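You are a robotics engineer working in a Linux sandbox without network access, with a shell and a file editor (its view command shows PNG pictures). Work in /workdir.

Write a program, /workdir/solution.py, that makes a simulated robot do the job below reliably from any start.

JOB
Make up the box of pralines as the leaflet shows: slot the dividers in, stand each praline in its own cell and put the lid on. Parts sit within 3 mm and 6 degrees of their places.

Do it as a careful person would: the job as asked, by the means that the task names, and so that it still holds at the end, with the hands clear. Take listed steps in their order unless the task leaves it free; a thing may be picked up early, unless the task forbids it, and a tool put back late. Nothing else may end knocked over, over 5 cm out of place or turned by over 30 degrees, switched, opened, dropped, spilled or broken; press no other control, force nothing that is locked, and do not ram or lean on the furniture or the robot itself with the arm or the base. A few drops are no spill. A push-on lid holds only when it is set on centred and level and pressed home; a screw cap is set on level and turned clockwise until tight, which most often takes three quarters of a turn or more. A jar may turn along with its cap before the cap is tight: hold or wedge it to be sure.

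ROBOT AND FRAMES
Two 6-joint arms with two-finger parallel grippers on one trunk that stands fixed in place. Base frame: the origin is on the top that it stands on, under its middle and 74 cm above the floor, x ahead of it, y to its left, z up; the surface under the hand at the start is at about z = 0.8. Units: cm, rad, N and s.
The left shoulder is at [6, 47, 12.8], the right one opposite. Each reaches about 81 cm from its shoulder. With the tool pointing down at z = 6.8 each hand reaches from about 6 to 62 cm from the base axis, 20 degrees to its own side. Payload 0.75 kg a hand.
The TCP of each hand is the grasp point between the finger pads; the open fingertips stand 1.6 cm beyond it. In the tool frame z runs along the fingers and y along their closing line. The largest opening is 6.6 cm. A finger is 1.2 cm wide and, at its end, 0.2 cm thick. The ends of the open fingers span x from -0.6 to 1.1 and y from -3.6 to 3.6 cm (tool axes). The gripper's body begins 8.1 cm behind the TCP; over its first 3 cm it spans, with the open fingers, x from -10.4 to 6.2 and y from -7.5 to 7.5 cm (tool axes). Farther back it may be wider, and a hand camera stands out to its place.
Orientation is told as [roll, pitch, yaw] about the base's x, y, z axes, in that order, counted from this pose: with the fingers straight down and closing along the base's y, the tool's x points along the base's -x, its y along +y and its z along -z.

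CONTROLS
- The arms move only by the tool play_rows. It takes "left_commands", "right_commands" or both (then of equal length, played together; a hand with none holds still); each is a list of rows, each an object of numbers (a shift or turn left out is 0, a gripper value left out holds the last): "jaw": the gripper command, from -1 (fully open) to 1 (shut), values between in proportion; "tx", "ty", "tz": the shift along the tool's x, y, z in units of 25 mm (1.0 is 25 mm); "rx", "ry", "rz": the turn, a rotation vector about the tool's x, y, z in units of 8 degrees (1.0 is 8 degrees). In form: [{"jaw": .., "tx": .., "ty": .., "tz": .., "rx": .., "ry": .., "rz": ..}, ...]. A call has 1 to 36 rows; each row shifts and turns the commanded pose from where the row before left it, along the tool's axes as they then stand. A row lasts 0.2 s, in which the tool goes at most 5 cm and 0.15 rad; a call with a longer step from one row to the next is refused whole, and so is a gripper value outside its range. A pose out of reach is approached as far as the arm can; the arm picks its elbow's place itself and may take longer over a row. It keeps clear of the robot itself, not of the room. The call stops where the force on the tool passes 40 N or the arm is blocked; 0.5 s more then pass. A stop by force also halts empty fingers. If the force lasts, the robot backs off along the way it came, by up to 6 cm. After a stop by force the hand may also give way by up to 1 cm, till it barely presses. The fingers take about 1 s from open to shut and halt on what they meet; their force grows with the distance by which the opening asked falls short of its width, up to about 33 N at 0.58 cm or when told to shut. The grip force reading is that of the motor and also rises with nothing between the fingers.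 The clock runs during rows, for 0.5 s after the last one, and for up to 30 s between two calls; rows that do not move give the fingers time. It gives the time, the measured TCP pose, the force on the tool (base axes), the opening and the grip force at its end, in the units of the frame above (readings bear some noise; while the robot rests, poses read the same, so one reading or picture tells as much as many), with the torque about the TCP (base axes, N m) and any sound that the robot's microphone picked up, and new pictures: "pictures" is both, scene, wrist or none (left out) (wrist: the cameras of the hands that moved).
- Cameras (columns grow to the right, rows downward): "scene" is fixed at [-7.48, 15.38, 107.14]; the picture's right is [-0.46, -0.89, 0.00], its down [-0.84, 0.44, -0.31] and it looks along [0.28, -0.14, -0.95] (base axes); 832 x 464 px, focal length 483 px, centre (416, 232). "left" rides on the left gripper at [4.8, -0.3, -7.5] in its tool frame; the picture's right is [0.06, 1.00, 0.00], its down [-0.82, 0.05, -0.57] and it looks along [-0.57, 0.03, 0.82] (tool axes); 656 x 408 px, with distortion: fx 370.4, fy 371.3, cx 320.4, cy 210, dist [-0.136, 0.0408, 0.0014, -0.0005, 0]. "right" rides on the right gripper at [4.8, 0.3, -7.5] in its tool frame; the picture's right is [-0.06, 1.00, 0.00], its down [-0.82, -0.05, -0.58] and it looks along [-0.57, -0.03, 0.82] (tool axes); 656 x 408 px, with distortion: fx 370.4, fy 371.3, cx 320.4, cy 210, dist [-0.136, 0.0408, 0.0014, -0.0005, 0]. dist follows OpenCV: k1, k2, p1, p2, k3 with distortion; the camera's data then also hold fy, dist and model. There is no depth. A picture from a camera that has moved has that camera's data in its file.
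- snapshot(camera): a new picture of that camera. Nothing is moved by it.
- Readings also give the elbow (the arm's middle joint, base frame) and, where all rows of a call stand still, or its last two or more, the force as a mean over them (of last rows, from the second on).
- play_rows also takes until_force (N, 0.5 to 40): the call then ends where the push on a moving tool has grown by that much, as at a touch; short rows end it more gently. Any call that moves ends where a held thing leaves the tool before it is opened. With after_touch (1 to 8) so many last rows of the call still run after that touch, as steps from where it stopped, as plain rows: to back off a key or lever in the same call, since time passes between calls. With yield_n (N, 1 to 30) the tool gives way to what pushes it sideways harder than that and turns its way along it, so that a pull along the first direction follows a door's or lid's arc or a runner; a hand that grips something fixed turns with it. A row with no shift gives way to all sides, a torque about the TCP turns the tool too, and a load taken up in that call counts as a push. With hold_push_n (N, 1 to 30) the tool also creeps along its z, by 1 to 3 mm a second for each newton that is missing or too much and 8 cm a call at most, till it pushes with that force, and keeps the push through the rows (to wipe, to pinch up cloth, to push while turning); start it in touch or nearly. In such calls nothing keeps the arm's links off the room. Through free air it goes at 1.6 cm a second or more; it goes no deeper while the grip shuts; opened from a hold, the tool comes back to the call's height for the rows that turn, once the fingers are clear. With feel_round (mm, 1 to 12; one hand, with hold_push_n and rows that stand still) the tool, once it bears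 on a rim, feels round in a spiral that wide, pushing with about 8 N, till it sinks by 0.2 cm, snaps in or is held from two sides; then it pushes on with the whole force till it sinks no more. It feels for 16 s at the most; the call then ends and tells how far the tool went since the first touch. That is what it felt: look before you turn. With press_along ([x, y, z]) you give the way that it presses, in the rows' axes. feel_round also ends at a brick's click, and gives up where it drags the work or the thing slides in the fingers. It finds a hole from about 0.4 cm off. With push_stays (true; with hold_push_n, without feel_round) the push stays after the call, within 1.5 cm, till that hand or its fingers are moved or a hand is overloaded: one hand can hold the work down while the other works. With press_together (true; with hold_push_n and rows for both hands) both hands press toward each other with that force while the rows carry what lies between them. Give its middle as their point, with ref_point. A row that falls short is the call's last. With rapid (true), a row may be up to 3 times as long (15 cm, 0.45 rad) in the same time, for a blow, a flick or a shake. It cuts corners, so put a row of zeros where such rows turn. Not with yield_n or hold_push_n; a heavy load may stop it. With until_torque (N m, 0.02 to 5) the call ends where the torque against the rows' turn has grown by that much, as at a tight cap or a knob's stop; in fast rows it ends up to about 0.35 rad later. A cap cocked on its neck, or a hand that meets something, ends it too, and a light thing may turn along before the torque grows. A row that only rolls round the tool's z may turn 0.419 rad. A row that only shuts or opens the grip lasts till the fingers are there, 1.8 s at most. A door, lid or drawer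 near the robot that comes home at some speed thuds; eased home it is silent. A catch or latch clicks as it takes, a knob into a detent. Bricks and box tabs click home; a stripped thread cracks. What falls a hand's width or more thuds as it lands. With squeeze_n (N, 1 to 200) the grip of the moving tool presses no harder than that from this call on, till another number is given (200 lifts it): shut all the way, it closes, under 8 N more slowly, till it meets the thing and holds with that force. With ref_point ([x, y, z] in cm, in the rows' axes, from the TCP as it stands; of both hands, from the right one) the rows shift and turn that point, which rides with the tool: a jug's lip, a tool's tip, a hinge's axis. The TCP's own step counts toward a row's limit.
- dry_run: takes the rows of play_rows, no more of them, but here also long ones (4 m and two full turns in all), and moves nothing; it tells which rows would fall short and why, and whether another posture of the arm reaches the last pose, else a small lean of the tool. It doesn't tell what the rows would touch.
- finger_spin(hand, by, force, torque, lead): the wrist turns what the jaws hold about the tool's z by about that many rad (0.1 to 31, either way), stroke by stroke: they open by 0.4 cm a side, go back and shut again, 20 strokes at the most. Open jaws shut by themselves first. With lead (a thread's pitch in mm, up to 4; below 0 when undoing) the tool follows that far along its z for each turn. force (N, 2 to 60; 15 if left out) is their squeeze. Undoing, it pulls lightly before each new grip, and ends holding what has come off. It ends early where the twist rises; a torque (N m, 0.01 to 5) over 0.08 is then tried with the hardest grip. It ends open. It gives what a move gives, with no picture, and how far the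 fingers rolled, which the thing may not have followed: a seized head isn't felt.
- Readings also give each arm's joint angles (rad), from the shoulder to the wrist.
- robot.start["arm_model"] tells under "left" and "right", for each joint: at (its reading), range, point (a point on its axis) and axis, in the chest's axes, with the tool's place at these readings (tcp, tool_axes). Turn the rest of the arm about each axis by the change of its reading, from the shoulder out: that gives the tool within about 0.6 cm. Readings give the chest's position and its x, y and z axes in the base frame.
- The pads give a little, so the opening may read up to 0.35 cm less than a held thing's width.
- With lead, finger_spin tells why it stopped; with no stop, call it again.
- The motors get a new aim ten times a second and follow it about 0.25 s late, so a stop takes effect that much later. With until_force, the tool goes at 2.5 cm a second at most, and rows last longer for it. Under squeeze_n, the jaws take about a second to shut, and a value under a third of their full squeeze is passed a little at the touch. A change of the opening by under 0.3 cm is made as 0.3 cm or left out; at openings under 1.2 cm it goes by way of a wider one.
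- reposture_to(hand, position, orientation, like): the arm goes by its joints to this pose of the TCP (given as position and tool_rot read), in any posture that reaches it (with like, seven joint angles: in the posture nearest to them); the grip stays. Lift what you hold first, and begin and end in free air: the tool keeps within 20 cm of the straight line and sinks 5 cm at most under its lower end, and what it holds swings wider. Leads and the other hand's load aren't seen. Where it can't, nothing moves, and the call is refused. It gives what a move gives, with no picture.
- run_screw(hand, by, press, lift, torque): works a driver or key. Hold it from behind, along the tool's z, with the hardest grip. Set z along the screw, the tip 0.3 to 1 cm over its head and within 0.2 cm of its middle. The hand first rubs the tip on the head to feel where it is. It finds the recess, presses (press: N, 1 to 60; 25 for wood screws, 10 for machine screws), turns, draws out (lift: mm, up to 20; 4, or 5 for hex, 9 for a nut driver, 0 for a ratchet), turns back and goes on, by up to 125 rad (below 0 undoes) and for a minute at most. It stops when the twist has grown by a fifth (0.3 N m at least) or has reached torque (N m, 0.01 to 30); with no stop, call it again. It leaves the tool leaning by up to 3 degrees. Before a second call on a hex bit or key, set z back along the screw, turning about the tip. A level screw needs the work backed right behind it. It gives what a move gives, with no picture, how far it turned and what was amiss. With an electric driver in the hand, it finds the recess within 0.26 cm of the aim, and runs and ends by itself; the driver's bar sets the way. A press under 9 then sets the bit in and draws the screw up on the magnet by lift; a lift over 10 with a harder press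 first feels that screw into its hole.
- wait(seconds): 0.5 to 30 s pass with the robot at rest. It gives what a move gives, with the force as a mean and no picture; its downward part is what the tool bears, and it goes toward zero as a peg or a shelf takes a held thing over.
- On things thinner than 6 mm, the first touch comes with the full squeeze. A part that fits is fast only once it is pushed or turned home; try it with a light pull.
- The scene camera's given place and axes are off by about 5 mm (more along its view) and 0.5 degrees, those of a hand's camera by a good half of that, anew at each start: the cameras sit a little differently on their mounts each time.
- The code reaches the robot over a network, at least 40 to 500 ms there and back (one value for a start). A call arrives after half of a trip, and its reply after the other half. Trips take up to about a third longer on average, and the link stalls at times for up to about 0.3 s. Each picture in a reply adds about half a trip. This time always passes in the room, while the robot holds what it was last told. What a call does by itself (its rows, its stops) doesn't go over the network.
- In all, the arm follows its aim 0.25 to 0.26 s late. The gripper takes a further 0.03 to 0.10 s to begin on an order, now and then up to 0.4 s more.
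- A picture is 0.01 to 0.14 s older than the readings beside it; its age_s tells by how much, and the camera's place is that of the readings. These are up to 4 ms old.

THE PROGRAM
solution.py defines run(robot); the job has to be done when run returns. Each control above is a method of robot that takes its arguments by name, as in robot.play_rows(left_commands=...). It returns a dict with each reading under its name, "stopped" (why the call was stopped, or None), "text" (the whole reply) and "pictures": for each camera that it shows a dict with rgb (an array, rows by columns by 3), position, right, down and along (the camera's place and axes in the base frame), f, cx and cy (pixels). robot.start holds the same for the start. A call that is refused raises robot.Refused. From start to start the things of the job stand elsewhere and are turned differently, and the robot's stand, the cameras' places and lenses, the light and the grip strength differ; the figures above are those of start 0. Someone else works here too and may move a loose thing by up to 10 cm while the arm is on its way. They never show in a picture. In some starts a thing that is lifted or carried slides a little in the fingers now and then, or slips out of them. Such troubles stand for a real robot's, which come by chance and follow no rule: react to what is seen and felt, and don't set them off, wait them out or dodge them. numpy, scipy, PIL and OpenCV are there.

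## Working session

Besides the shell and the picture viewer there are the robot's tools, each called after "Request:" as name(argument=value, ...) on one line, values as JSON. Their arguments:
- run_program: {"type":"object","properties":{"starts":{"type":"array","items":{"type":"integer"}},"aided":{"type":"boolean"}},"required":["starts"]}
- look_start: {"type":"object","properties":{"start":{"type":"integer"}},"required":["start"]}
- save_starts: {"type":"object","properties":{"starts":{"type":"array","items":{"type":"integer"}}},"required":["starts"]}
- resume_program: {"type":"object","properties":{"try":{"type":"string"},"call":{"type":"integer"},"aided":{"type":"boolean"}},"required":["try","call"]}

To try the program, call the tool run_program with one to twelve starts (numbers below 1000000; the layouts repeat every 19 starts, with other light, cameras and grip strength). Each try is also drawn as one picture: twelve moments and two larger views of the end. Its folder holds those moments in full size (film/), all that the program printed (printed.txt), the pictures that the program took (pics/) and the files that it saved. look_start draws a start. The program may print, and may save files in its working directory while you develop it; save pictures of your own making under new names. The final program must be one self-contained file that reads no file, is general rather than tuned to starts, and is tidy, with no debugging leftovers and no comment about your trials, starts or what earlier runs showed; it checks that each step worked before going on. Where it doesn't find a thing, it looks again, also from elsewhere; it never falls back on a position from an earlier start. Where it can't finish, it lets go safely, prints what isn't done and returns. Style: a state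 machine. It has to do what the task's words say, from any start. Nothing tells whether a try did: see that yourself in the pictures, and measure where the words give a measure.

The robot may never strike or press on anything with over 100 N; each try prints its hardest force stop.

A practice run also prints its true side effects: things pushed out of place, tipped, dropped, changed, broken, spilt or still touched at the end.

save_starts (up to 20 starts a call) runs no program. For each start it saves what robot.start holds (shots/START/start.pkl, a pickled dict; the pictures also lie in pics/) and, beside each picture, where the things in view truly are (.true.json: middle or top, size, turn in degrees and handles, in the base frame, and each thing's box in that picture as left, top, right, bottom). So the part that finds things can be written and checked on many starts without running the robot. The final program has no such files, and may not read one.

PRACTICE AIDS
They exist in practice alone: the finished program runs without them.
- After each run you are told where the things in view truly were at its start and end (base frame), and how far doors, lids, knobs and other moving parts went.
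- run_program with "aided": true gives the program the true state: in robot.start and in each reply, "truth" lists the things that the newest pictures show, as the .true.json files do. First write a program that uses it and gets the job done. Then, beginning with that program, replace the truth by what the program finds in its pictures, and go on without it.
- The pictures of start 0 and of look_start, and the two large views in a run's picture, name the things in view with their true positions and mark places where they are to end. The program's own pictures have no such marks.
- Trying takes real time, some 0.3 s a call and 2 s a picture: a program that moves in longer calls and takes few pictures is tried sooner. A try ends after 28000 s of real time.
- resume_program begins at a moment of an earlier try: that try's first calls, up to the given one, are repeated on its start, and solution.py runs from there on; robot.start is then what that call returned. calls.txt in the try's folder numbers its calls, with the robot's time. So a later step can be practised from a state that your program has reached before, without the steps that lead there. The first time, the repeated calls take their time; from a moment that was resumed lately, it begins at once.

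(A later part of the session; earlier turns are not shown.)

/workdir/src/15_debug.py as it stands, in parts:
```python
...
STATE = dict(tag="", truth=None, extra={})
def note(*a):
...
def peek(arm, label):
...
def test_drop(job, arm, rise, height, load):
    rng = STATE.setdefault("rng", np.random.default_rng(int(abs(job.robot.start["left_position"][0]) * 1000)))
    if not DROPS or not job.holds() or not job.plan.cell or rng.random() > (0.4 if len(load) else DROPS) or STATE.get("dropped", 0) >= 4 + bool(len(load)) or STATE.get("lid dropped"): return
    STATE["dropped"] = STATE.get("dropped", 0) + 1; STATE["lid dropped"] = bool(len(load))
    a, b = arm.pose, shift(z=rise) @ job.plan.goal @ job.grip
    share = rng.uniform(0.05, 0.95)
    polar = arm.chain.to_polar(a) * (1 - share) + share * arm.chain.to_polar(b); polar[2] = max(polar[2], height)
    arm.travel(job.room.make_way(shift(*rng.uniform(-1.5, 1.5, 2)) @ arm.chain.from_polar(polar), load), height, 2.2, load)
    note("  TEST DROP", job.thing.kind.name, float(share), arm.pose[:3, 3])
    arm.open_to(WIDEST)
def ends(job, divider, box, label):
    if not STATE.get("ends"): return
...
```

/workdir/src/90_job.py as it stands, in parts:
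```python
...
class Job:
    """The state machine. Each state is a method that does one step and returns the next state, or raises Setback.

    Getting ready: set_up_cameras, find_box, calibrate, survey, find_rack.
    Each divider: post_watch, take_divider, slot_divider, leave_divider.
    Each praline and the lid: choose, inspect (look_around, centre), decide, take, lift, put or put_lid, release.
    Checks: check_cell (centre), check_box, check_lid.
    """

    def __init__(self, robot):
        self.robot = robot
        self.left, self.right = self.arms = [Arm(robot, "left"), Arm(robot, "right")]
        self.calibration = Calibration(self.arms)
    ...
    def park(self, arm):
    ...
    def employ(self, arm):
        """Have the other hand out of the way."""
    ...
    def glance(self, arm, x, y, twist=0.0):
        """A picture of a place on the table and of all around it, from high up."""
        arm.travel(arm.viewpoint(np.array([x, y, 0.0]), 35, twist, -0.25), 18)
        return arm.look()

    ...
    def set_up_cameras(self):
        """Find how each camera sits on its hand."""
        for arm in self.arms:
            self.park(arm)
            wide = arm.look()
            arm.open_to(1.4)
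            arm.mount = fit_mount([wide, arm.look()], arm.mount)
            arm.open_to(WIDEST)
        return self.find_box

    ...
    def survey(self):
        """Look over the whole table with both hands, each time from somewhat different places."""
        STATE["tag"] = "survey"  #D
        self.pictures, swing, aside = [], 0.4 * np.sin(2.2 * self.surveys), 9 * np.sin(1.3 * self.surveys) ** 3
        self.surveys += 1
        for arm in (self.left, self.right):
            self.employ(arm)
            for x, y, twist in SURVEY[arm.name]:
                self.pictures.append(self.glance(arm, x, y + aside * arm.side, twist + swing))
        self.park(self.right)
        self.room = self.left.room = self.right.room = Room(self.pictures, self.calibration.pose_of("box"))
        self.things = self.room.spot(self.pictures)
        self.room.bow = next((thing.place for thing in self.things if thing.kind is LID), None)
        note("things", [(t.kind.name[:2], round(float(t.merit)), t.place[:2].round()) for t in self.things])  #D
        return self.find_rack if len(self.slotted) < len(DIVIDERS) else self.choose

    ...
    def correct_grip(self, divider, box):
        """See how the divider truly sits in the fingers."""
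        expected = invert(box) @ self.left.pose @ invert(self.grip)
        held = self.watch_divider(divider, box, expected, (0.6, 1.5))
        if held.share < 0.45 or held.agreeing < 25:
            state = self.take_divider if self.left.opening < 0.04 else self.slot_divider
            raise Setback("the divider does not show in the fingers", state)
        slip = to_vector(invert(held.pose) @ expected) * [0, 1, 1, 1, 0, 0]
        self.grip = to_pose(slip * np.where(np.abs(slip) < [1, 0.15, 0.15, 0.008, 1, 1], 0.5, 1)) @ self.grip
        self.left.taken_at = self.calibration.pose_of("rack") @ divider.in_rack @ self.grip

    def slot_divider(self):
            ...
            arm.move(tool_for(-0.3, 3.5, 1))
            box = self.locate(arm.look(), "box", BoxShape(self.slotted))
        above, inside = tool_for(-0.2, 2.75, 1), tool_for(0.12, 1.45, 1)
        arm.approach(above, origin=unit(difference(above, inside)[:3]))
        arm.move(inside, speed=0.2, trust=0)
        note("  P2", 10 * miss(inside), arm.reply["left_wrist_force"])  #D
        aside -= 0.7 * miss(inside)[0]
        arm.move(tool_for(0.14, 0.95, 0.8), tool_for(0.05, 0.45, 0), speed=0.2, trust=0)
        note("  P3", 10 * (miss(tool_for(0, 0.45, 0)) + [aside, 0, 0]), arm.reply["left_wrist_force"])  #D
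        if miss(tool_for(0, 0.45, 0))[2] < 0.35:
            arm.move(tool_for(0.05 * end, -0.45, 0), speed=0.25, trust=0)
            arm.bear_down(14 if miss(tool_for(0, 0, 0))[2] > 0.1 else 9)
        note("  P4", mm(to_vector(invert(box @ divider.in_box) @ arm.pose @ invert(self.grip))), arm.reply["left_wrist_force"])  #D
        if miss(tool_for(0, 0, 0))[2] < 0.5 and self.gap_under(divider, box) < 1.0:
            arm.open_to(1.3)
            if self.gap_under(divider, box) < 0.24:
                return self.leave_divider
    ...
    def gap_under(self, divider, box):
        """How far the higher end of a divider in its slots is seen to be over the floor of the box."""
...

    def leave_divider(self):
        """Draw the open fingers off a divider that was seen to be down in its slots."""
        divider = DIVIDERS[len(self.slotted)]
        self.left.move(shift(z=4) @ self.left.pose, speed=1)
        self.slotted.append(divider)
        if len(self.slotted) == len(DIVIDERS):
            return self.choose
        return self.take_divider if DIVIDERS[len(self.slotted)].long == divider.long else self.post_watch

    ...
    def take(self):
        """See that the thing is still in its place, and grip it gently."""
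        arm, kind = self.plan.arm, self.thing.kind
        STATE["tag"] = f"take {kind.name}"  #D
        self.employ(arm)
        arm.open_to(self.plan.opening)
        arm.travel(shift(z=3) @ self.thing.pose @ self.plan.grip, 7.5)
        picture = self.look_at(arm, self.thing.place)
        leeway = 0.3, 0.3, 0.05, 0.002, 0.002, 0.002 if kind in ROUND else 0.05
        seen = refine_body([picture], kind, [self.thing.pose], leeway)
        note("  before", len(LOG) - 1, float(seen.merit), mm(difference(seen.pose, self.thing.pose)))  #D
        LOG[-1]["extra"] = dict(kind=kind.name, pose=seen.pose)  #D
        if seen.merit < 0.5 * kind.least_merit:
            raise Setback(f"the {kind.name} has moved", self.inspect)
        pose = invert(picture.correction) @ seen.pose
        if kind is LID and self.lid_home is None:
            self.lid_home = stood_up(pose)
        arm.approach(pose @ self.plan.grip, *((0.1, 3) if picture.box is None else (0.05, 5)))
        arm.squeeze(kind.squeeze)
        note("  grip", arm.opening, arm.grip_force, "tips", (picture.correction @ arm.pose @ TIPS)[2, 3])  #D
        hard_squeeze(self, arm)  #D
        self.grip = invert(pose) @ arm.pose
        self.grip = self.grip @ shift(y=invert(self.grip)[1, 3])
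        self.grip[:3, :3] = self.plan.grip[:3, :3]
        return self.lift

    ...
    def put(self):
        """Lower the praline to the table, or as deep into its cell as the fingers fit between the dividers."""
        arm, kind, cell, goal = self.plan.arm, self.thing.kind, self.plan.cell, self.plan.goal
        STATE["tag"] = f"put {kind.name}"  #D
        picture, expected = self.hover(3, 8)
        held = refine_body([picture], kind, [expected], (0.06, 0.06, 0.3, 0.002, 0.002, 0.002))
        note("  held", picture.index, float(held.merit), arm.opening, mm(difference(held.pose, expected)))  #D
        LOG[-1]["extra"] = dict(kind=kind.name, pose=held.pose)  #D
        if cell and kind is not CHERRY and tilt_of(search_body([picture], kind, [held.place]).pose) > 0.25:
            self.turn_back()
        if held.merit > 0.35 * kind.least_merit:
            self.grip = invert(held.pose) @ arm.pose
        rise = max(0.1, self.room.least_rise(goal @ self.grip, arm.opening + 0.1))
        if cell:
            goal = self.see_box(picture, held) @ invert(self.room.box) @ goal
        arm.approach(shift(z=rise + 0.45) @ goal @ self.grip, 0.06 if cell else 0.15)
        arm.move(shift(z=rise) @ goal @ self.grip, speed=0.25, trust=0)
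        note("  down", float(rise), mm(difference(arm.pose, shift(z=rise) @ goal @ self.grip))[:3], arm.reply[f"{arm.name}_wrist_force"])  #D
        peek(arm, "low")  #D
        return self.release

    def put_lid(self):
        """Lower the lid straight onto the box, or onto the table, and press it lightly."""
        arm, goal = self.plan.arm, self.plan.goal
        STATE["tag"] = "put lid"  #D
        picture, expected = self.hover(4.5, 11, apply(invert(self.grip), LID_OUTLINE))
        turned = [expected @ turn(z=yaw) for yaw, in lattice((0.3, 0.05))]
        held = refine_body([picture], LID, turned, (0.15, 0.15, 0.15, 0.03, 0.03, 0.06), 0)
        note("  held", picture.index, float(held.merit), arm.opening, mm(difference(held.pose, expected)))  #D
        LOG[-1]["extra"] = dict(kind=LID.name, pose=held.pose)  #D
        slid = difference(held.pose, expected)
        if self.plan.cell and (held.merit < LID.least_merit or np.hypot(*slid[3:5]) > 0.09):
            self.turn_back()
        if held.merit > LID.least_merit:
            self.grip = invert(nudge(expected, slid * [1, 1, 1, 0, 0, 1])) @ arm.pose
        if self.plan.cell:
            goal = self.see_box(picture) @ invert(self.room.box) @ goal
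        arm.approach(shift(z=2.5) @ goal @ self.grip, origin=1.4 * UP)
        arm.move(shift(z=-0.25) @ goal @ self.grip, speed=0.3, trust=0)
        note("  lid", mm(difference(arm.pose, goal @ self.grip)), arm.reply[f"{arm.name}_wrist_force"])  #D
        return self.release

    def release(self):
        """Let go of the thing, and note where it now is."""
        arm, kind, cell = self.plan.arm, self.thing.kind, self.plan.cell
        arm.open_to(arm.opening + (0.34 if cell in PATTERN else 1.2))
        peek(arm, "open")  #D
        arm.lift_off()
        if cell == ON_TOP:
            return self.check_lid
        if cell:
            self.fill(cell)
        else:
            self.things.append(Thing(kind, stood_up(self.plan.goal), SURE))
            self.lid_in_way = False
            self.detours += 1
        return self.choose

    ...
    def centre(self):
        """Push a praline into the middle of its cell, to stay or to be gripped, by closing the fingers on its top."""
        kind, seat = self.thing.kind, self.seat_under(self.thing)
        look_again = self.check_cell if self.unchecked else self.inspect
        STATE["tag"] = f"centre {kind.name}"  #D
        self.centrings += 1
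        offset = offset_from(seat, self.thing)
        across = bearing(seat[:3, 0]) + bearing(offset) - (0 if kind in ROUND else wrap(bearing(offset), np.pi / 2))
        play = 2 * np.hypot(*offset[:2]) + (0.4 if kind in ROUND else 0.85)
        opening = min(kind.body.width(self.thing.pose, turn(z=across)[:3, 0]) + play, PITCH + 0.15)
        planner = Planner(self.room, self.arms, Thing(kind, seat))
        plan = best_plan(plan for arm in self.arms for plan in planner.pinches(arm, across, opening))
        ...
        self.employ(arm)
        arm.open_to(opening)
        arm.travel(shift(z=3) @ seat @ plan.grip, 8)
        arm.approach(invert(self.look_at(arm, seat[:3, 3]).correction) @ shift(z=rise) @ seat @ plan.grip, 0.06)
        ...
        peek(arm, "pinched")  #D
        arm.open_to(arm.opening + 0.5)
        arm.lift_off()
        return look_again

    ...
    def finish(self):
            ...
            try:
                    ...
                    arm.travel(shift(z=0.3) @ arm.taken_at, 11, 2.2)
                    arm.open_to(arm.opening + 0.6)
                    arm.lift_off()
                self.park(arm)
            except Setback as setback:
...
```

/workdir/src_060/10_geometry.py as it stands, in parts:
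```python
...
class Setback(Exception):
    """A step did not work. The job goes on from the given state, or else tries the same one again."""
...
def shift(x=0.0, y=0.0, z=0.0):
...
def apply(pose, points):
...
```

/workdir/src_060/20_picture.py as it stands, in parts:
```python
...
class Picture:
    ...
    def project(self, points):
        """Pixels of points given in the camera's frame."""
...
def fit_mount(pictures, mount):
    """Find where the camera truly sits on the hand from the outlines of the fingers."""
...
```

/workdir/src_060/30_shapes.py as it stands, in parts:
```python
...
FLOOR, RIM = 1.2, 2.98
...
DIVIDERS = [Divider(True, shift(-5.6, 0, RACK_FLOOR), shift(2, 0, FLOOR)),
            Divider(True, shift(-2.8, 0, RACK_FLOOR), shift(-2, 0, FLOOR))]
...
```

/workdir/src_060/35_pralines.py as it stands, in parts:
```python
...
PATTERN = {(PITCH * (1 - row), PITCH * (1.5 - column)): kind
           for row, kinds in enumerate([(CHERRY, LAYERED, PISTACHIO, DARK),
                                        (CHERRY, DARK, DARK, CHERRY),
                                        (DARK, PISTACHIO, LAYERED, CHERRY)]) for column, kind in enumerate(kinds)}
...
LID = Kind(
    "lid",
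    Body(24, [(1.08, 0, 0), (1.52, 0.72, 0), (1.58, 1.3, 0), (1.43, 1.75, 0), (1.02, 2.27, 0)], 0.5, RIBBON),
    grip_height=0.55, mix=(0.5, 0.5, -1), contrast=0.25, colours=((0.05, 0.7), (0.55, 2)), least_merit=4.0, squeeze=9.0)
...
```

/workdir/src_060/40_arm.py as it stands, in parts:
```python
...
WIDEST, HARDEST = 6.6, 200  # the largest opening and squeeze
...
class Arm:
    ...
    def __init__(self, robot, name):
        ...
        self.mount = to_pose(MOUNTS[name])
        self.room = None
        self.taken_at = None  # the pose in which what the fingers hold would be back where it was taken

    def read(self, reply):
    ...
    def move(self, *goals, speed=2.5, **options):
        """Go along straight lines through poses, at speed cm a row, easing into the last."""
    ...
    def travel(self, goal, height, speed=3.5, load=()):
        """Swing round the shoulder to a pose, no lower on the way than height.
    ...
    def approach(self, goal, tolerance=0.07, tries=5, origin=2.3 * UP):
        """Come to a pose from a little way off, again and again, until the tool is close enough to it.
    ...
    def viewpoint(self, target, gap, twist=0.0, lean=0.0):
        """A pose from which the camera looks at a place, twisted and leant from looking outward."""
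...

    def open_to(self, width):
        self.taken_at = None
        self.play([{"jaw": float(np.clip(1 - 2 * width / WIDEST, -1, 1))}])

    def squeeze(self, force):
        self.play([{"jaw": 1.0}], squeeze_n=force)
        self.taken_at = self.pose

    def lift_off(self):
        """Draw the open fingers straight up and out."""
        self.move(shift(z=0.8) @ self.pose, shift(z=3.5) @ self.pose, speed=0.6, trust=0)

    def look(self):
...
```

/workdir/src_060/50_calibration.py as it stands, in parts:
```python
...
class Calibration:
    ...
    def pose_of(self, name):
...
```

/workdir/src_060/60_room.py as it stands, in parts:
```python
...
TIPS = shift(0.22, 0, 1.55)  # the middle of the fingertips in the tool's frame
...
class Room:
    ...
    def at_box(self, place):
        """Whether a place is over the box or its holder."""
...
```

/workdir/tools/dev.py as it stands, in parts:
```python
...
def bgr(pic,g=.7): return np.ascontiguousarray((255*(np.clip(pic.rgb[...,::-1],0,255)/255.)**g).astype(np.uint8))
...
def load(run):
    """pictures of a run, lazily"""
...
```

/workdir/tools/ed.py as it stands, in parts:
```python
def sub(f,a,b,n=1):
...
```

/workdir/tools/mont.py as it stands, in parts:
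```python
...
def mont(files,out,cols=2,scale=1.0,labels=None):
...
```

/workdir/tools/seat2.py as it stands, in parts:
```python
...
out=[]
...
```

View /workdir/v/pm.png

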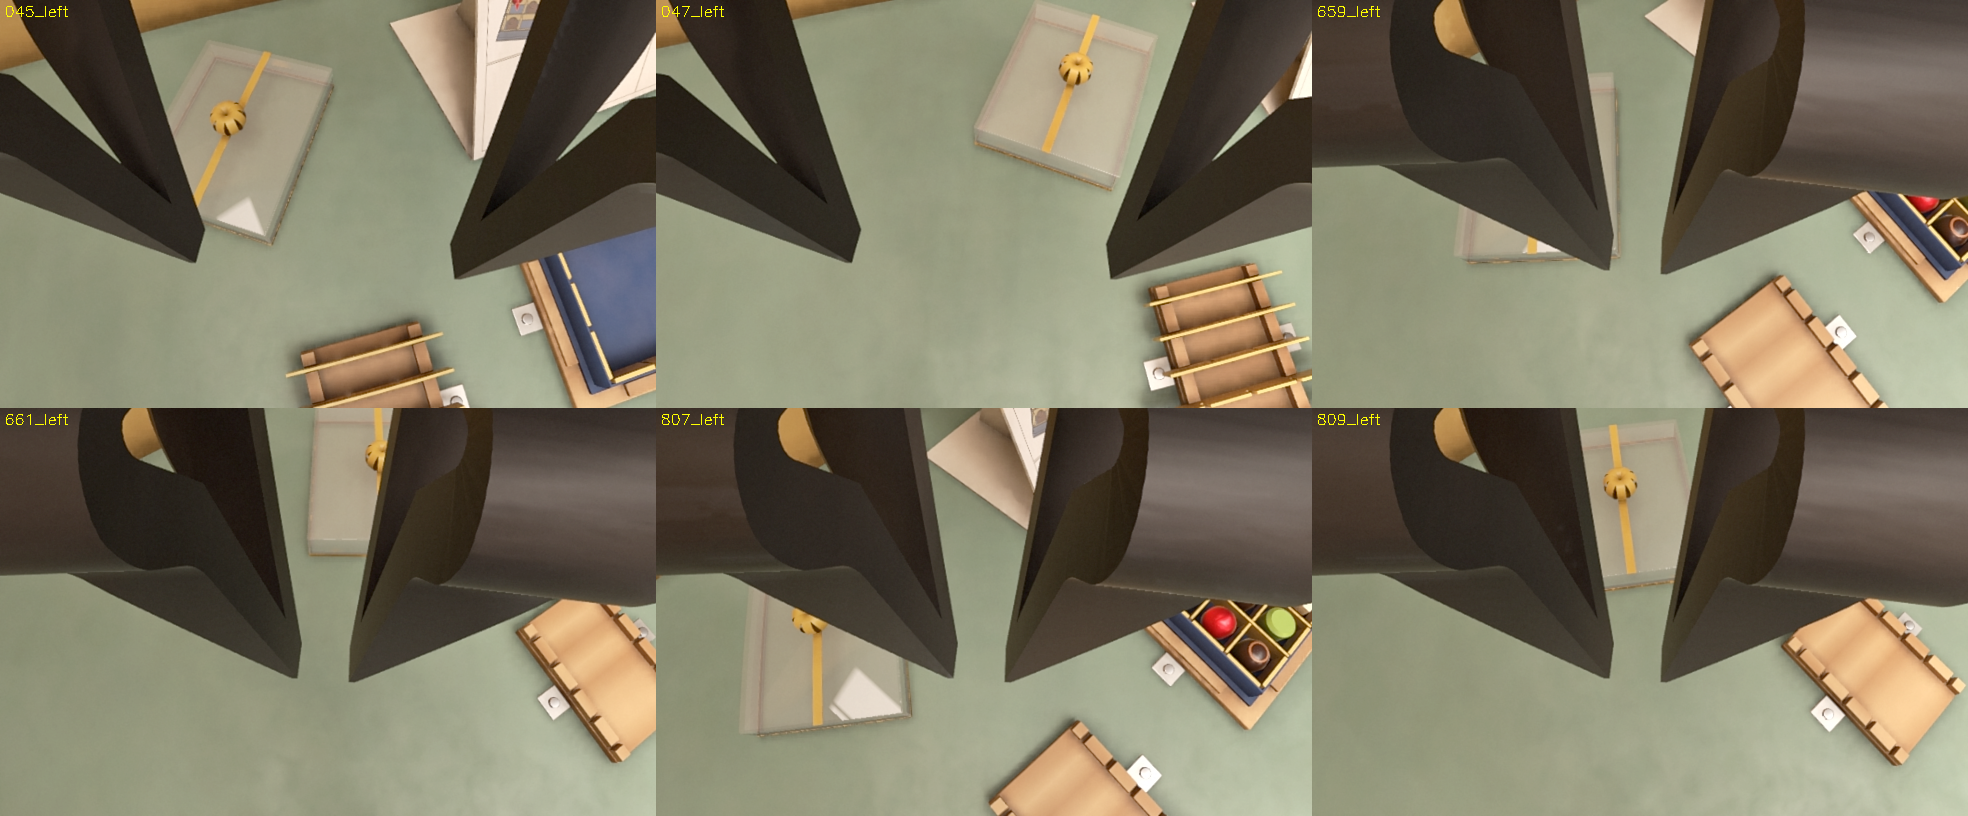

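```bash
cd /workdir && python - <<'E'
exec(open('tools/ed.py').read())
sub('40_arm.py','''        self.room = None
        self.taken_at''','''        self.room, self.shut = None, False
        self.taken_at''')
sub('40_arm.py','''    def open_to(self, width):
        self.taken_at = None
''','''    def open_to(self, width):
        self.taken_at, self.shut = None, False
''')
sub('40_arm.py','''    def squeeze(self, force):
''','''    def open_in_air(self, width=WIDEST):
        """Open the fingers, but first draw them up if they are low: in a cell they would wedge and lift the box."""
        if (self.pose @ TIPS)[2, 3] < RIM + 0.7:
            self.let_go()
        if self.shut or self.opening < WIDEST - 0.2 or width < WIDEST:
            self.open_to(width)

    def squeeze(self, force):
        self.shut = True
''')
sub('40_arm.py','''    def lift_off(self):
        """Draw the open fingers straight up and out."""
''','''    def let_go(self, play=0.34):
        """Loosen the fingers if they are shut, and draw them straight up and out."""
        if self.shut:
            self.open_to(self.opening + play)
''')
J='90_job.py'
sub(J,'''        arm.travel(arm.viewpoint(np.array([x, y, 0.0]), 35, twist, -0.25), 18)
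''','''        arm.open_in_air()
        arm.travel(arm.viewpoint(np.array([x, y, 0.0]), 35, twist, -0.25), 18)
''')
sub(J,'''            arm.mount = fit_mount([wide, arm.look()], arm.mount)
            arm.open_to(WIDEST)''','''            arm.mount = fit_mount([wide, arm.look()], arm.mount)
            arm.open_in_air()''')
sub(J,'''            self.park(arm)
            wide = arm.look()''','''            self.park(arm)
            arm.open_in_air()
            wide = arm.look()''')
sub(J,'''        self.employ(arm)
        arm.open_to(WIDEST)''','''        self.employ(arm)
        arm.open_in_air()''')
sub(J,'''        self.employ(arm)
        arm.open_to(self.plan.opening)''','''        self.employ(arm)
        arm.open_in_air(self.plan.opening)''')
sub(J,'''            arm.open_to(self.plan.opening)
            arm.lift_off()''','''            arm.open_to(self.plan.opening)
            arm.let_go()''')
sub(J,'''            arm.open_to(WIDEST)
            self.box_checked, self.lid_in_way''','''            arm.open_in_air()
            self.box_checked, self.lid_in_way''')
sub(J,'''        arm.open_to(arm.opening + (0.34 if cell in PATTERN else 1.2))
        peek(arm, "open")  #D
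        arm.lift_off()
''','''        arm.let_go(0.34 if kind is not LID and self.room.at_box(self.plan.goal[:3, 3]) else 1.2)
''')
sub(J,'''        arm.open_to(opening)
''','''        arm.open_in_air(opening)
''')
sub(J,'''        arm.open_to(arm.opening + 0.5)
        arm.lift_off()''','''        arm.let_go(0.5)''')
sub(J,'''                    arm.open_to(arm.opening + 0.6)
                    arm.lift_off()
''','''                if arm.shut:
                    arm.let_go(0.6)
''')
sub(J,'''            state = self.take_divider if self.left.opening < 0.04 else self.slot_divider
''','''            state = self.seek_divider if self.left.opening < 0.04 else self.slot_divider
''')
sub(J,'''    def leave_divider(self):
''','''    def seek_divider(self):
        """See whether a divider that has left the fingers is down in its slots; else go back to the rack for it."""
        gap = self.gap_under(DIVIDERS[len(self.slotted)], self.calibration.pose_of("box"))
        return self.leave_divider if gap < 0.24 else self.take_divider

    def leave_divider(self):
''')
sub(J,'take_divider, slot_divider, leave_divider.','take_divider, slot_divider (seek_divider), leave_divider.')
# fault injection, debug build only
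sub(J,'''        arm.approach(shift(z=rise + 0.45) @ goal @ self.grip, 0.06 if cell else 0.15)
''','''        low_slip(self, arm, shift(z=rise) @ goal @ self.grip)  #D
        arm.approach(shift(z=rise + 0.45) @ goal @ self.grip, 0.06 if cell else 0.15)
''')
sub(J,'''        arm.move(shift(z=-0.25) @ goal @ self.grip, speed=0.3, trust=0)
''','''        low_slip(self, arm, goal @ self.grip)  #D
        arm.move(shift(z=-0.25) @ goal @ self.grip, speed=0.3, trust=0)
''')
sub(J,'''        note("  P3", 10''','''        divider_slip(self, arm)  #D
        note("  P3", 10''')
open('src/15_debug.py','a').write('''LOW = 0.25
def chance(job): return STATE.setdefault("rng", np.random.default_rng(int(abs(job.robot.start["left_position"][0]) * 1000)))
def low_slip(job, arm, low):
    rng, lid = chance(job), job.thing.kind is LID
    if not LOW or rng.random() > (0.6 if lid else LOW) or STATE.get("low", 0) >= 4 + lid or STATE.get("lid low"): return
    STATE["low"] = STATE.get("low", 0) + 1; STATE["lid low"] = lid
    z = rng.choice([0.2, 0.5, 1.0, 1.6, 2.4]); real = z > 0.6 or rng.random() < 0.3
    arm.move(shift(z=z) @ low, speed=0.6, trust=0)
    note("  LOW SLIP", job.thing.kind.name, job.plan.cell, float(z), real); print("(injected", job.thing.kind.name, z, real, ")")
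    if real: arm.open_to(arm.opening + (0.9 if lid else 0.4)); arm.squeeze(2.5)
    arm.taken_at = None; arm.command = arm.joints
    raise Setback("injected")
def divider_slip(job, arm):
    if not LOW or chance(job).random() > 0.2 or (arm.pose @ TIPS)[2, 3] > 2.9: return
    arm.open_to(1.3); arm.move(shift(z=2) @ arm.pose, speed=0.6); arm.squeeze(HARDEST); arm.taken_at = None
    raise Setback("injected divider")
''')
E
grep -n "lift_off" src/*.py; python build.py final && python tools/lint.py; python build.py
```

```text
once: ['run']
undefined: set()
attrs never read: {'state'}
longest [119, 120, 120, 120, 120] 0
```

Request:
run_program(starts=[114006,114017,133012,133004], aided=true)

```text
start 114006: the program ran to its end; ended at 2221 s after 893 calls; force stops 0; side effects: none; picture: runs/062_start114006/film.png
truly, at the start (base frame, cm): long divider middle [10.9, 26.0, 1.7], turned -90.0 degrees; long divider middle [13.7, 26.0, 1.7], turned -90.0 degrees; short divider middle [16.5, 26.0, 1.7], turned -90.0 degrees; short divider middle [19.3, 26.0, 1.7], turned -90.0 degrees; short divider middle [22.1, 26.0, 1.7], turned -90.0 degrees; dark praline middle [35.9, 2.3, 1.2], turned -173.0 degrees; dark praline middle [2.4, -22.4, 1.2], turned 40.0 degrees; dark praline middle [7.4, -10.9, 1.2], turned -153.0 degrees; dark praline middle [17.4, -15.1, 1.4], turned 0.0 degrees; cherry praline middle [32.4, -40.7, 1.3], turned -16.0 degrees; cherry praline middle [39.3, -21.3, 1.3], turned 105.0 degrees; cherry praline middle [25.4, -28.9, 2.7], turned 44.0 degrees; pistachio praline middle [30.3, -13.8, 1.2], turned 119.0 degrees; pistachio praline middle [33.3, -25.8, 1.4], turned 90.0 degrees; layered praline middle [17.9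, -31.1, 2.6], turned 165.0 degrees; layered praline middle [20.8, -21.3, 2.6], turned 154.0 degrees
truly, at the end (base frame, cm): long divider middle [23.0, -0.1, 2.1], turned -90.0 degrees; long divider middle [19.0, -0.1, 2.1], turned -90.0 degrees; short divider middle [21.0, -4.1, 2.1], turned 0.0 degrees; short divider middle [21.0, -0.1, 2.1], turned 0.0 degrees; short divider middle [21.0, 3.9, 2.1], turned 0.0 degrees; dark praline middle [25.0, -6.1, 2.4], turned 176.0 degrees; dark praline middle [21.0, 1.9, 2.4], turned -26.0 degrees; dark praline middle [21.0, -2.0, 2.4], turned -137.0 degrees; dark praline middle [17.0, 5.9, 2.4], turned 87.0 degrees; cherry praline middle [24.9, 5.9, 2.5], turned 96.0 degrees; cherry praline middle [21.0, 5.9, 2.5], turned -12.0 degrees; cherry praline middle [17.0, -6.2, 2.5], turned 150.0 degrees; cherry praline middle [20.9, -6.2, 2.5], turned 45.0 degrees; pistachio praline middle [25.0, -2.0, 2.4], turned 105.0 degrees; pistachio praline middle [17.0, 1.9, 2.4], turned -175.0 degrees; layered praline middle [16.9, -2.1, 2.4], turned -180.0 degrees
Setback: the divider did not go into its slots
(injected dark praline 2.4 True )
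Setback: injected
Setback: the dark praline slipped out of the fingers
(injected dark praline 1.6 True )
Setback: injected
Setback: the dark praline slipped out of the fingers
Setback: no dark praline is in sight
Setback: the dark praline is not where it was
Setback: no dark praline is in sight
Setback: no dark praline is in sight
(injected cherry praline 1.6 True )
Setback: injected
Setback: the cherry praline slipped out of the fingers
(injected cherry praline 2.4 True )
Setback: injected
Setback: the cherry praline slipped out of the fingers
The box is made up.

start 114017: the program ran to its end; ended at 1743 s after 734 calls; force stops 0; side effects: none; picture: runs/062_start114017/film.png
truly, at the start (base frame, cm): long divider middle [20.9, 21.0, 1.7], turned -90.0 degrees; long divider middle [23.7, 21.0, 1.7], turned -90.0 degrees; short divider middle [26.5, 21.0, 1.7], turned -90.0 degrees; short divider middle [29.3, 21.0, 1.7], turned -90.0 degrees; short divider middle [32.1, 21.0, 1.7], turned -90.0 degrees; dark praline middle [19.0, -22.2, 1.2], turned 19.0 degrees; dark praline middle [34.8, -48.7, 1.2], turned 77.0 degrees; dark praline middle [43.3, -50.9, 1.2], turned -57.0 degrees; dark praline middle [46.1, -42.0, 1.2], turned 8.0 degrees; cherry praline middle [11.8, -21.4, 1.3], turned -111.0 degrees; cherry praline middle [42.2, -18.4, 1.3], turned 144.0 degrees; cherry praline middle [23.9, -51.5, 1.3], turned -30.0 degrees; cherry praline middle [40.9, -40.5, 2.7], turned 50.0 degrees; pistachio praline middle [19.5, -15.4, 1.2], turned -32.0 degrees; layered praline middle [34.5, -30.1, 2.6], turned 103.0 degrees; layered praline middle [32.8, -25.2, 2.6], turned 152.0 degrees
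truly, at the end (base frame, cm): long divider middle [33.1, -4.9, 2.1], turned -90.0 degrees; long divider middle [29.1, -4.9, 2.1], turned -90.0 degrees; short divider middle [31.1, -8.9, 2.1], turned 0.0 degrees; short divider middle [31.1, -4.9, 2.1], turned 0.0 degrees; short divider middle [31.1, -0.9, 2.1], turned 0.0 degrees; dark praline middle [27.2, 1.1, 2.4], turned 62.0 degrees; dark praline middle [31.1, -2.8, 2.4], turned -163.0 degrees; dark praline middle [31.1, -6.9, 2.4], turned -7.0 degrees; dark praline middle [35.2, -11.0, 2.4], turned 56.0 degrees; cherry praline middle [35.1, 1.2, 2.5], turned -141.0 degrees; cherry praline middle [31.1, 1.1, 2.5], turned -178.0 degrees; cherry praline middle [31.1, -11.0, 2.5], turned 30.0 degrees; cherry praline middle [27.0, -10.9, 2.5], turned 82.0 degrees; pistachio praline middle [35.2, -6.8, 2.4], turned 56.0 degrees; pistachio praline middle [27.1, -2.9, 2.4], turned -44.0 degrees; layered praline middle [27.1, -7.0, 2.4], turned 180.0 degrees
Setback: injected divider
Setback: the divider does not show in the fingers
(injected dark praline 0.5 False )
Setback: injected
Setback: the dark praline slipped out of the fingers
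(injected cherry praline 0.2 False )
Setback: injected
Setback: the cherry praline slipped out of the fingers
The box is made up.

start 133012: the program ran to its end; ended at 2375 s after 799 calls; force stops 0; side effects: none; picture: runs/062_start133012/film.png
truly, at the start (base frame, cm): long divider middle [20.9, 36.0, 1.7], turned -90.0 degrees; long divider middle [23.7, 36.0, 1.7], turned -90.0 degrees; short divider middle [26.5, 36.0, 1.7], turned -90.0 degrees; short divider middle [29.3, 36.0, 1.7], turned -90.0 degrees; short divider middle [32.1, 36.0, 1.7], turned -90.0 degrees; dark praline middle [16.4, -29.3, 1.2], turned -166.0 degrees; dark praline middle [19.3, 14.5, 1.2], turned -95.0 degrees; dark praline middle [43.5, -31.6, 1.2], turned -105.0 degrees; dark praline middle [30.3, -19.9, 2.6], turned -174.0 degrees; cherry praline middle [24.4, -9.2, 2.7], turned -83.0 degrees; cherry praline middle [43.7, -5.0, 1.3], turned 177.0 degrees; cherry praline middle [13.3, -9.4, 1.3], turned -4.0 degrees; cherry praline middle [13.5, -16.5, 1.3], turned 90.0 degrees; pistachio praline middle [48.8, -16.8, 1.2], turned 12.0 degrees; pistachio praline middle [45.8, -23.6, 1.2], turned 158.0 degrees; layered praline middle [41.3, 2.9, 1.2], turned -53.0 degrees
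truly, at the end (base frame, cm): long divider middle [33.0, 9.9, 2.1], turned -90.0 degrees; long divider middle [29.0, 9.9, 2.1], turned -90.0 degrees; short divider middle [31.0, 6.0, 2.1], turned 0.0 degrees; short divider middle [31.0, 10.0, 2.1], turned 0.0 degrees; short divider middle [31.0, 13.9, 2.1], turned 0.0 degrees; dark praline middle [31.0, 12.0, 2.4], turned 137.0 degrees; dark praline middle [27.0, 15.9, 2.4], turned -95.0 degrees; dark praline middle [31.1, 8.0, 2.4], turned -58.0 degrees; dark praline middle [35.1, 4.0, 2.4], turned 174.0 degrees; cherry praline middle [27.0, 3.8, 2.5], turned 84.0 degrees; cherry praline middle [35.0, 16.1, 2.5], turned 110.0 degrees; cherry praline middle [30.9, 3.9, 2.5], turned -34.0 degrees; cherry praline middle [30.9, 16.0, 2.5], turned 144.0 degrees; pistachio praline middle [26.9, 11.8, 2.4], turned 11.0 degrees; pistachio praline middle [35.1, 8.0, 2.4], turned 169.0 degrees; layered praline middle [34.9, 11.9, 2.4], turned 0.0 degrees
Setback: the right arm was stopped: stopped in row 4 (right hand): the held thing left the tool; the commanded pose is now the measured one
Setback: the dark praline slipped out of the fingers
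(injected dark praline 1.0 True )
Setback: injected
Setback: the dark praline slipped out of the fingers
(injected dark praline 0.5 False )
Setback: injected
Setback: the dark praline slipped out of the fingers
(injected cherry praline 0.2 False )
Setback: injected
Setback: the cherry praline slipped out of the fingers
Setback: the cherry praline is not where it was
Setback: the right arm was stopped: stopped in row 4 (right hand): the held thing left the tool; the commanded pose is now the measured one
Setback: the pistachio praline slipped out of the fingers
The box is made up.

start 133004: the program ran to its end; ended at 446 s after 217 calls; force stops 1, the hardest at 44 N; side effects: none; picture: runs/062_start133004/film.png
truly, at the start (base frame, cm): long divider middle [15.9, 31.0, 1.7], turned -90.0 degrees; long divider middle [18.7, 31.0, 1.7], turned -90.0 degrees; short divider middle [21.5, 31.0, 1.7], turned -90.0 degrees; short divider middle [24.3, 31.0, 1.7], turned -90.0 degrees; short divider middle [27.1, 31.0, 1.7], turned -90.0 degrees; dark praline middle [7.9, 9.6, 1.2], turned -117.0 degrees; dark praline middle [29.0, -15.0, 2.6], turned 153.0 degrees; dark praline middle [6.1, -11.7, 1.2], turned -50.0 degrees; dark praline middle [21.9, -18.4, 2.6], turned 150.0 degrees; cherry praline middle [43.8, -25.0, 1.3], turned -77.0 degrees; cherry praline middle [38.2, 3.3, 1.3], turned 161.0 degrees; cherry praline middle [23.9, -41.5, 1.3], turned 25.0 degrees; cherry praline middle [9.5, -18.7, 1.3], turned -147.0 degrees; pistachio praline middle [13.4, 2.9, 1.2], turned 33.0 degrees; pistachio praline middle [37.4, 10.0, 1.2], turned -142.0 degrees; layered praline middle [27.7, -9.1, 1.2], turned 113.0 degrees
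truly, at the end (base frame, cm): long divider middle [27.7, 5.7, 2.5], turned -72.0 degrees; long divider middle [18.7, 31.0, 1.7], turned -90.0 degrees; short divider middle [21.5, 31.0, 1.7], turned -90.0 degrees; short divider middle [24.3, 31.0, 1.7], turned -90.0 degrees; short divider middle [27.1, 31.0, 1.7], turned -90.0 degrees; dark praline middle [7.9, 9.6, 1.2], turned -117.0 degrees; dark praline middle [29.0, -15.0, 2.6], turned 153.0 degrees; dark praline middle [6.1, -11.7, 1.2], turned -50.0 degrees; dark praline middle [21.9, -18.4, 2.6], turned 150.0 degrees; cherry praline middle [43.8, -25.0, 1.3], turned -77.0 degrees; cherry praline middle [38.2, 3.3, 1.3], turned 161.0 degrees; cherry praline middle [23.9, -41.5, 1.3], turned 25.0 degrees; cherry praline middle [9.5, -18.7, 1.3], turned -147.0 degrees; pistachio praline middle [13.4, 2.9, 1.2], turned 33.0 degrees; pistachio praline middle [37.4, 10.0, 1.2], turned -142.0 degrees; layered praline middle [27.7, -9.1, 1.2], turned 113.0 degrees
Setback: injected divider
Setback: the divider did not go into its slots
Setback: the divider did not go into its slots
Setback: the divider did not go into its slots
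Setback: the divider did not go into its slots
Setback: the divider did not go into its slots
Setback: injected divider
Setback: the left arm was stopped: stopped in row 11 (left hand): the force on the tool passed its limit at 44 N (the readings are from after the stop); the commanded pose is now the measured one
Setback: the divider did not go into its slots
Setback: the divider did not go into its slots
Setback: injected divider
Setback: the divider did not go into its slots
Setback: the divider did not go into its slots
Setback: the left arm was stopped: row 3 (row 3: joint 5 at its end (1 is at the shoulder); short by 0.4 cm and 0.017 rad)
Setback: the left arm was stopped: row 2 (row 2: joint 5 at its end (1 is at the shoulder); short by 0.8 cm and 0.07 rad)
Setback: the left arm was stopped: row 1 (row 1: joint 5 at its end (1 is at the shoulder); short by 0.6 cm and 0.052 rad)
Setback: the left arm was stopped: row 1 (row 1: joint 5 at its end (1 is at the shoulder); short by 0.6 cm and 0.035 rad)
Setback: the left arm was stopped: row 1 (row 1: joint 5 at its end (1 is at the shoulder); short by 0.7 cm and 0.052 rad)
Setback: the left arm was stopped: row 1 (row 1: joint 5 at its end (1 is at the shoulder); short by 0.5 cm and 0.035 rad)
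Setback: the left arm was stopped: row 1 (row 1: joint 5 at its end (1 is at the shoulder); short by 0.7 cm and 0.052 rad)
Setback: the left arm was stopped: row 1 (row 1: joint 5 at its end (1 is at the shoulder); short by 0.5 cm and 0.017 rad)
Setback: the left arm was stopped: row 1 (row 1: joint 5 at its end (1 is at the shoulder); short by 0.7 cm and 0.052 rad)
Setback: the left arm was stopped: row 1 (row 1: joint 5 at its end (1 is at the shoulder); short by 0.6 cm and 0.017 rad)
Setback: the left arm was stopped: row 1 (row 1: joint 5 at its end (1 is at the shoulder); short by 0.7 cm and 0.052 rad)
Not done: dividers not slotted in: 5; pralines not in their cells: 12; lid not on: 1
```

```bash
cd /workdir && cp solution_060.py solution.py; grep "watch\|P2\|P3\|Setback" runs/062_start133004/notes.txt | cut -c1-110 | head -36; echo; awk '/LOW SLIP/{n++} n==2' runs/062_start114006/notes.txt | grep -v "locate\|approach\|things" | cut -c1-170 | head -70
```

```text
STATE post_watch 58 124.8
watch gap 38
  watch 0.98 176 slip [-0.11  0.09  0.28] at [-1.54 -1.41 34.57 -3.08  0.12 -0.19]
  P2 [ 0.1   0.29 -2.8 ] [-3.5, 5.4, 1.0]
Setback: injected divider
  watch 0.68 133 slip [-13.26   1.57  -3.07] at [  1.28 -10.    35.86   0.4   -0.11   0.05]
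  P2 [ 0.58  0.83 -0.1 ] [-0.8, 2.3, 3.5]
  P3 [ 1.04 -3.01  6.74] [5.2, -11.5, 4.5]
Setback: the divider did not go into its slots
  watch 0.66 127 slip [-6.14  3.56  4.17] at [ 0.95 -9.04 36.09  0.68 -0.23  0.11]
  P2 [ 0.79 -0.77  1.52] [0.7, -2.0, 7.0]
  P3 [ 0.03  0.56 10.88] [-7.1, 12.8, 13.2]
Setback: the divider did not go into its slots
  watch 0.68 126 slip [-14.     4.53  -3.61] at [ 0.82 -7.81 36.25  0.53 -0.11 -0.07]
  P2 [0.94 0.38 2.14] [1.6, -1.6, 8.9]
  P3 [ 1.63 -1.13 13.44] [1.1, -2.3, 14.9]
Setback: the divider did not go into its slots
  watch 0.68 117 slip [-1.96  4.68  3.87] at [-0.28 -4.51 37.31  0.66  0.1  -0.04]
  P2 [-0.08 -3.1  12.06] [-2.1, 1.6, 22.7]
  P3 [-0.15 -2.62 20.1 ] [-11.0, 18.3, 26.5]
Setback: the divider did not go into its slots
  watch 0.63 110 slip [-2.18  5.73 -2.94] at [-0.11  2.11 37.25  0.93  0.11  0.12]
  P2 [ 1.02  1.82 12.71] [-2.6, 7.1, 24.5]
  P3 [ 0.42  1.23 24.31] [-4.7, 8.3, 28.7]
Setback: the divider did not go into its slots
  watch 0.8 136 slip [-10.88   1.     4.13] at [  1.82 -12.44  35.09   0.35  -0.17  -0.13]
  P2 [ 4.68 -3.12  5.6 ] [6.5, -6.6, 16.9]
Setback: injected divider
  watch 0.49 82 slip [-14.14  12.06  -4.36] at [ -7.86 -14.19  43.11  -0.63  -0.09  -1.  ]
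Setback: the left arm was stopped: stopped in row 11 (left hand): the force on the tool passed its limit at 44
  watch 0.94 122 slip [-0.02 -8.2   5.  ] at [ 4.93 -5.44 32.59  0.65 -0.54  0.27]
  P2 [ 7.6  -1.85 10.51] [9.9, -2.6, 23.4]
  P3 [ 8.74 -0.63 15.26] [3.6, 9.8, 24.0]
Setback: the divider did not go into its slots
  watch 0.8 93 slip [-15.67   6.84  -4.28] at [ 4.66 -8.96 34.26 -0.52  0.08  0.91]
  P2 [-0.99  0.67  5.26] [-3.0, 4.7, 15.6]

  LOW SLIP dark praline None 1.6 True
Setback: injected
STATE put 333 725.5
Setback: the dark praline slipped out of the fingers
STATE survey 336 731.0
STATE choose 360 780.4
STATE check_box 360 780.4
  confirm 119 [('da', 1.3, array([17.56,  3.81,  4.75]), 95), ('la', 2.8, array([17.3 ,  8.74,  1.2 ]), 27), ('la', 2.1, array([13.08, -2.54,  3.13]), 7), ('da', 1.6, arr
  AUDIT dark praline (4.0, -6.0) 119 6.02 [ 0.22 -0.54  0.55  0.    0.    0.  ] [6.02 7.02 3.8 ]
  AUDIT dark praline (0.0, -2.0) 119 6.55 [0.58 0.54 0.23 0.   0.   0.  ] [6.55 7.15 2.28]
  AUDIT dark praline (0.0, 2.0) 119 6.19 [ 0.21 -0.7   0.43  0.    0.    0.  ] [6.19 7.07 2.92]
STATE choose 366 803.2
Setback: no dark praline is in sight
STATE survey 366 803.2
STATE choose 391 876.1
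STATE check_box 391 876.1
  confirm 133 [('la', 4.0, array([15.74,  8.21,  0.96]), 125), ('da', 1.2, array([17.7 ,  4.81,  3.89]), 93), ('la', 2.5, array([13.11, -1.81,  2.84]), 8), ('da', 1.5, ar
  AUDIT dark praline (4.0, -6.0) 133 6.2 [ 0.32 -0.51  0.54  0.    0.    0.  ] [6.2  6.92 3.09]
  AUDIT dark praline (0.0, -2.0) 133 6.6 [0.68 0.52 0.25 0.   0.   0.  ] [6.6  7.19 2.2 ]
  AUDIT dark praline (0.0, 2.0) 133 6.3 [ 0.21 -0.88  0.49  0.    0.    0.  ] [6.3  7.13 3.13]
STATE choose 397 901.1
STATE inspect 397 901.1
  confirm 136 [('da', -0.1, array([ 37.76, -65.98,   0.75]), 70)]
  expected [ 38.31 -65.45   1.13]
Setback: the dark praline is not where it was
STATE look_around 403 938.5
STATE choose 405 943.8
Setback: no dark praline is in sight
STATE survey 405 943.8
STATE choose 430 995.4
STATE check_box 430 995.4
  confirm 151 [('la', 2.0, array([13.39, -1.74,  2.06]), 8), ('la', 2.5, array([18.85, -7.6 ,  4.06]), 7), ('da', 1.6, array([25.42,  6.81,  0.55]), 55)]
  AUDIT dark praline (4.0, -6.0) 151 5.98 [ 0.3  -0.43  0.45  0.    0.    0.  ] [5.98 6.91 3.83]
  AUDIT dark praline (0.0, -2.0) 151 6.58 [0.54 0.41 0.47 0.   0.   0.  ] [6.58 7.17 2.34]
  AUDIT dark praline (0.0, 2.0) 151 6.14 [ 0.3  -0.6   0.28  0.    0.    0.  ] [6.14 7.14 3.11]
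STATE choose 436 1020.2
Setback: no dark praline is in sight
STATE survey 436 1020.2
STATE choose 461 1090.4
STATE check_box 461 1090.4
  confirm 165 [('la', 2.8, array([17.22,  8.31,  1.02]), 116), ('da', 1.4, array([17.38,  3.72,  4.85]), 99), ('la', 2.1, array([13.12, -1.65,  2.87]), 8), ('da', 1.7, ar
  AUDIT dark praline (4.0, -6.0) 165 6.19 [ 0.23 -0.52  0.49  0.    0.    0.  ] [6.19 6.71 3.29]
  AUDIT dark praline (0.0, -2.0) 165 6.69 [0.57 0.49 0.24 0.   0.   0.  ] [6.69 7.21 1.92]
  AUDIT dark praline (0.0, 2.0) 165 6.24 [ 0.17 -0.76  0.49  0.    0.    0.  ] [6.24 7.15 2.95]
STATE choose 467 1115.5
STATE inspect 467 1115.5
  confirm 168 [('da', 10.6, array([44.27, 53.8 ,  1.38]), 0)]
  expected [44.36 53.55  1.15]
STATE decide 474 1155.9
  plan left 0.12 (-4.0, 6.0) [16.58  5.71  2.33] open 4.78 [0.04] [array([-0.  , -0.  , -3.36]), array([ 0.  , -0.  , 30.76])]
STATE take 474 1155.9
  before 171 10.93 [ 0.17  0.31 -0.05 -0.02  0.02 -0.  ]
  grip 2.7 3.4 tips 1.2
STATE lift 481 1175.2
STATE put 482 1177.0
  held 172 6.09 2.7 [ 0.02  0.06 -0.62  0.01  0.02  0.  ]
  down 0.1 [ 0.17  0.03 -0.93] [0.4, -0.6, 4.3]
STATE release 488 1194.6
STATE choose 490 1198.5
STATE check_cell 490 1198.5
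  CELL dark praline (-4.0, 6.0) 175 7.68 [0.  0.5 0.4 0.  0.  0. ] [7.68 8.29 1.95]
STATE choose 497 1212.8
STATE inspect 497 1212.8
  confirm 176 [('ch', 4.3, array([ 25.02, -29.16,   2.36]), 0)]
  expected [ 25.23 -29.1    2.62]
STATE decide 504 1233.5
  plan right 0.07 (0.0, -6.0) [20.64 -6.27  2.45] open 4.8 [0.] [array([-0. , -0. ,  1.8]), array([ -0.  ,   0.  , -24.82])]
STATE take 504 1233.5
  before 179 4.43 [ 0.01  0.51 -0.06 -0.   -0.   -0.  ]
  grip 2.7 2.5 tips 2.04
```

```bash
cd /workdir && cat > tools/held.py <<'E'
exec(open('/workdir/tools/dev.py').read())
st,log,get=load(sys.argv[1]); ims=[]
I=[i for i,l in enumerate(log) if 'tool' in l['extra'] and l['cam']=='right'][int(sys.argv[2]):int(sys.argv[3])]
for i in I:
    p=get(i);e=p.extra;dv=DIVIDERS[e['k']];S=3
    out=apply(e['box']@e['div'],np.array([(0,y*dv.half_length,z) for y,z in((-1,0),(1,0),(1,1.8),(-1,1.8))]))
    px=p.project(out);c=px.mean(0).round().astype(int);o=c-[100,70]
    im=cv2.resize(bgr(p)[o[1]:o[1]+140,o[0]:o[0]+200],None,fx=S,fy=S,interpolation=cv2.INTER_CUBIC)
    cv2.polylines(im,[((px-o+.5)*S).round().astype(np.int32)],True,(255,255,0),1)
    ims.append(im[::-1,::-1].copy())
    print(i,[(t['centre'],t['yaw'],t['tilt']) for t in p.truth if 'divider' in t['name'] and t['centre'][2]>2.6],apply(e['div'],np.array([0,0,.9])),(e['tool']@TIPS)[:3,3])
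mont(ims,'/workdir/v/held.png',3,1,I)
E
python tools/held.py 062_start133004 0 6
```

```text
29 [([27.9, 4.9, 5.6], -90.0, 3)] [ 1.85 -0.09  5.56] [ 1.84 -1.15  5.48]
31 [] [ 2.13 -1.01  5.69] [ 2.13 -0.78  5.42]
33 [] [ 2.09 -0.91  5.71] [ 2.09 -0.04  5.07]
35 [] [ 2.08 -0.79  5.73] [2.08 1.49 4.79]
37 [] [ 1.97 -0.46  5.83] [1.97 1.98 4.27]
39 [] [1.99 0.2  5.83] [1.98 2.93 3.84]
```

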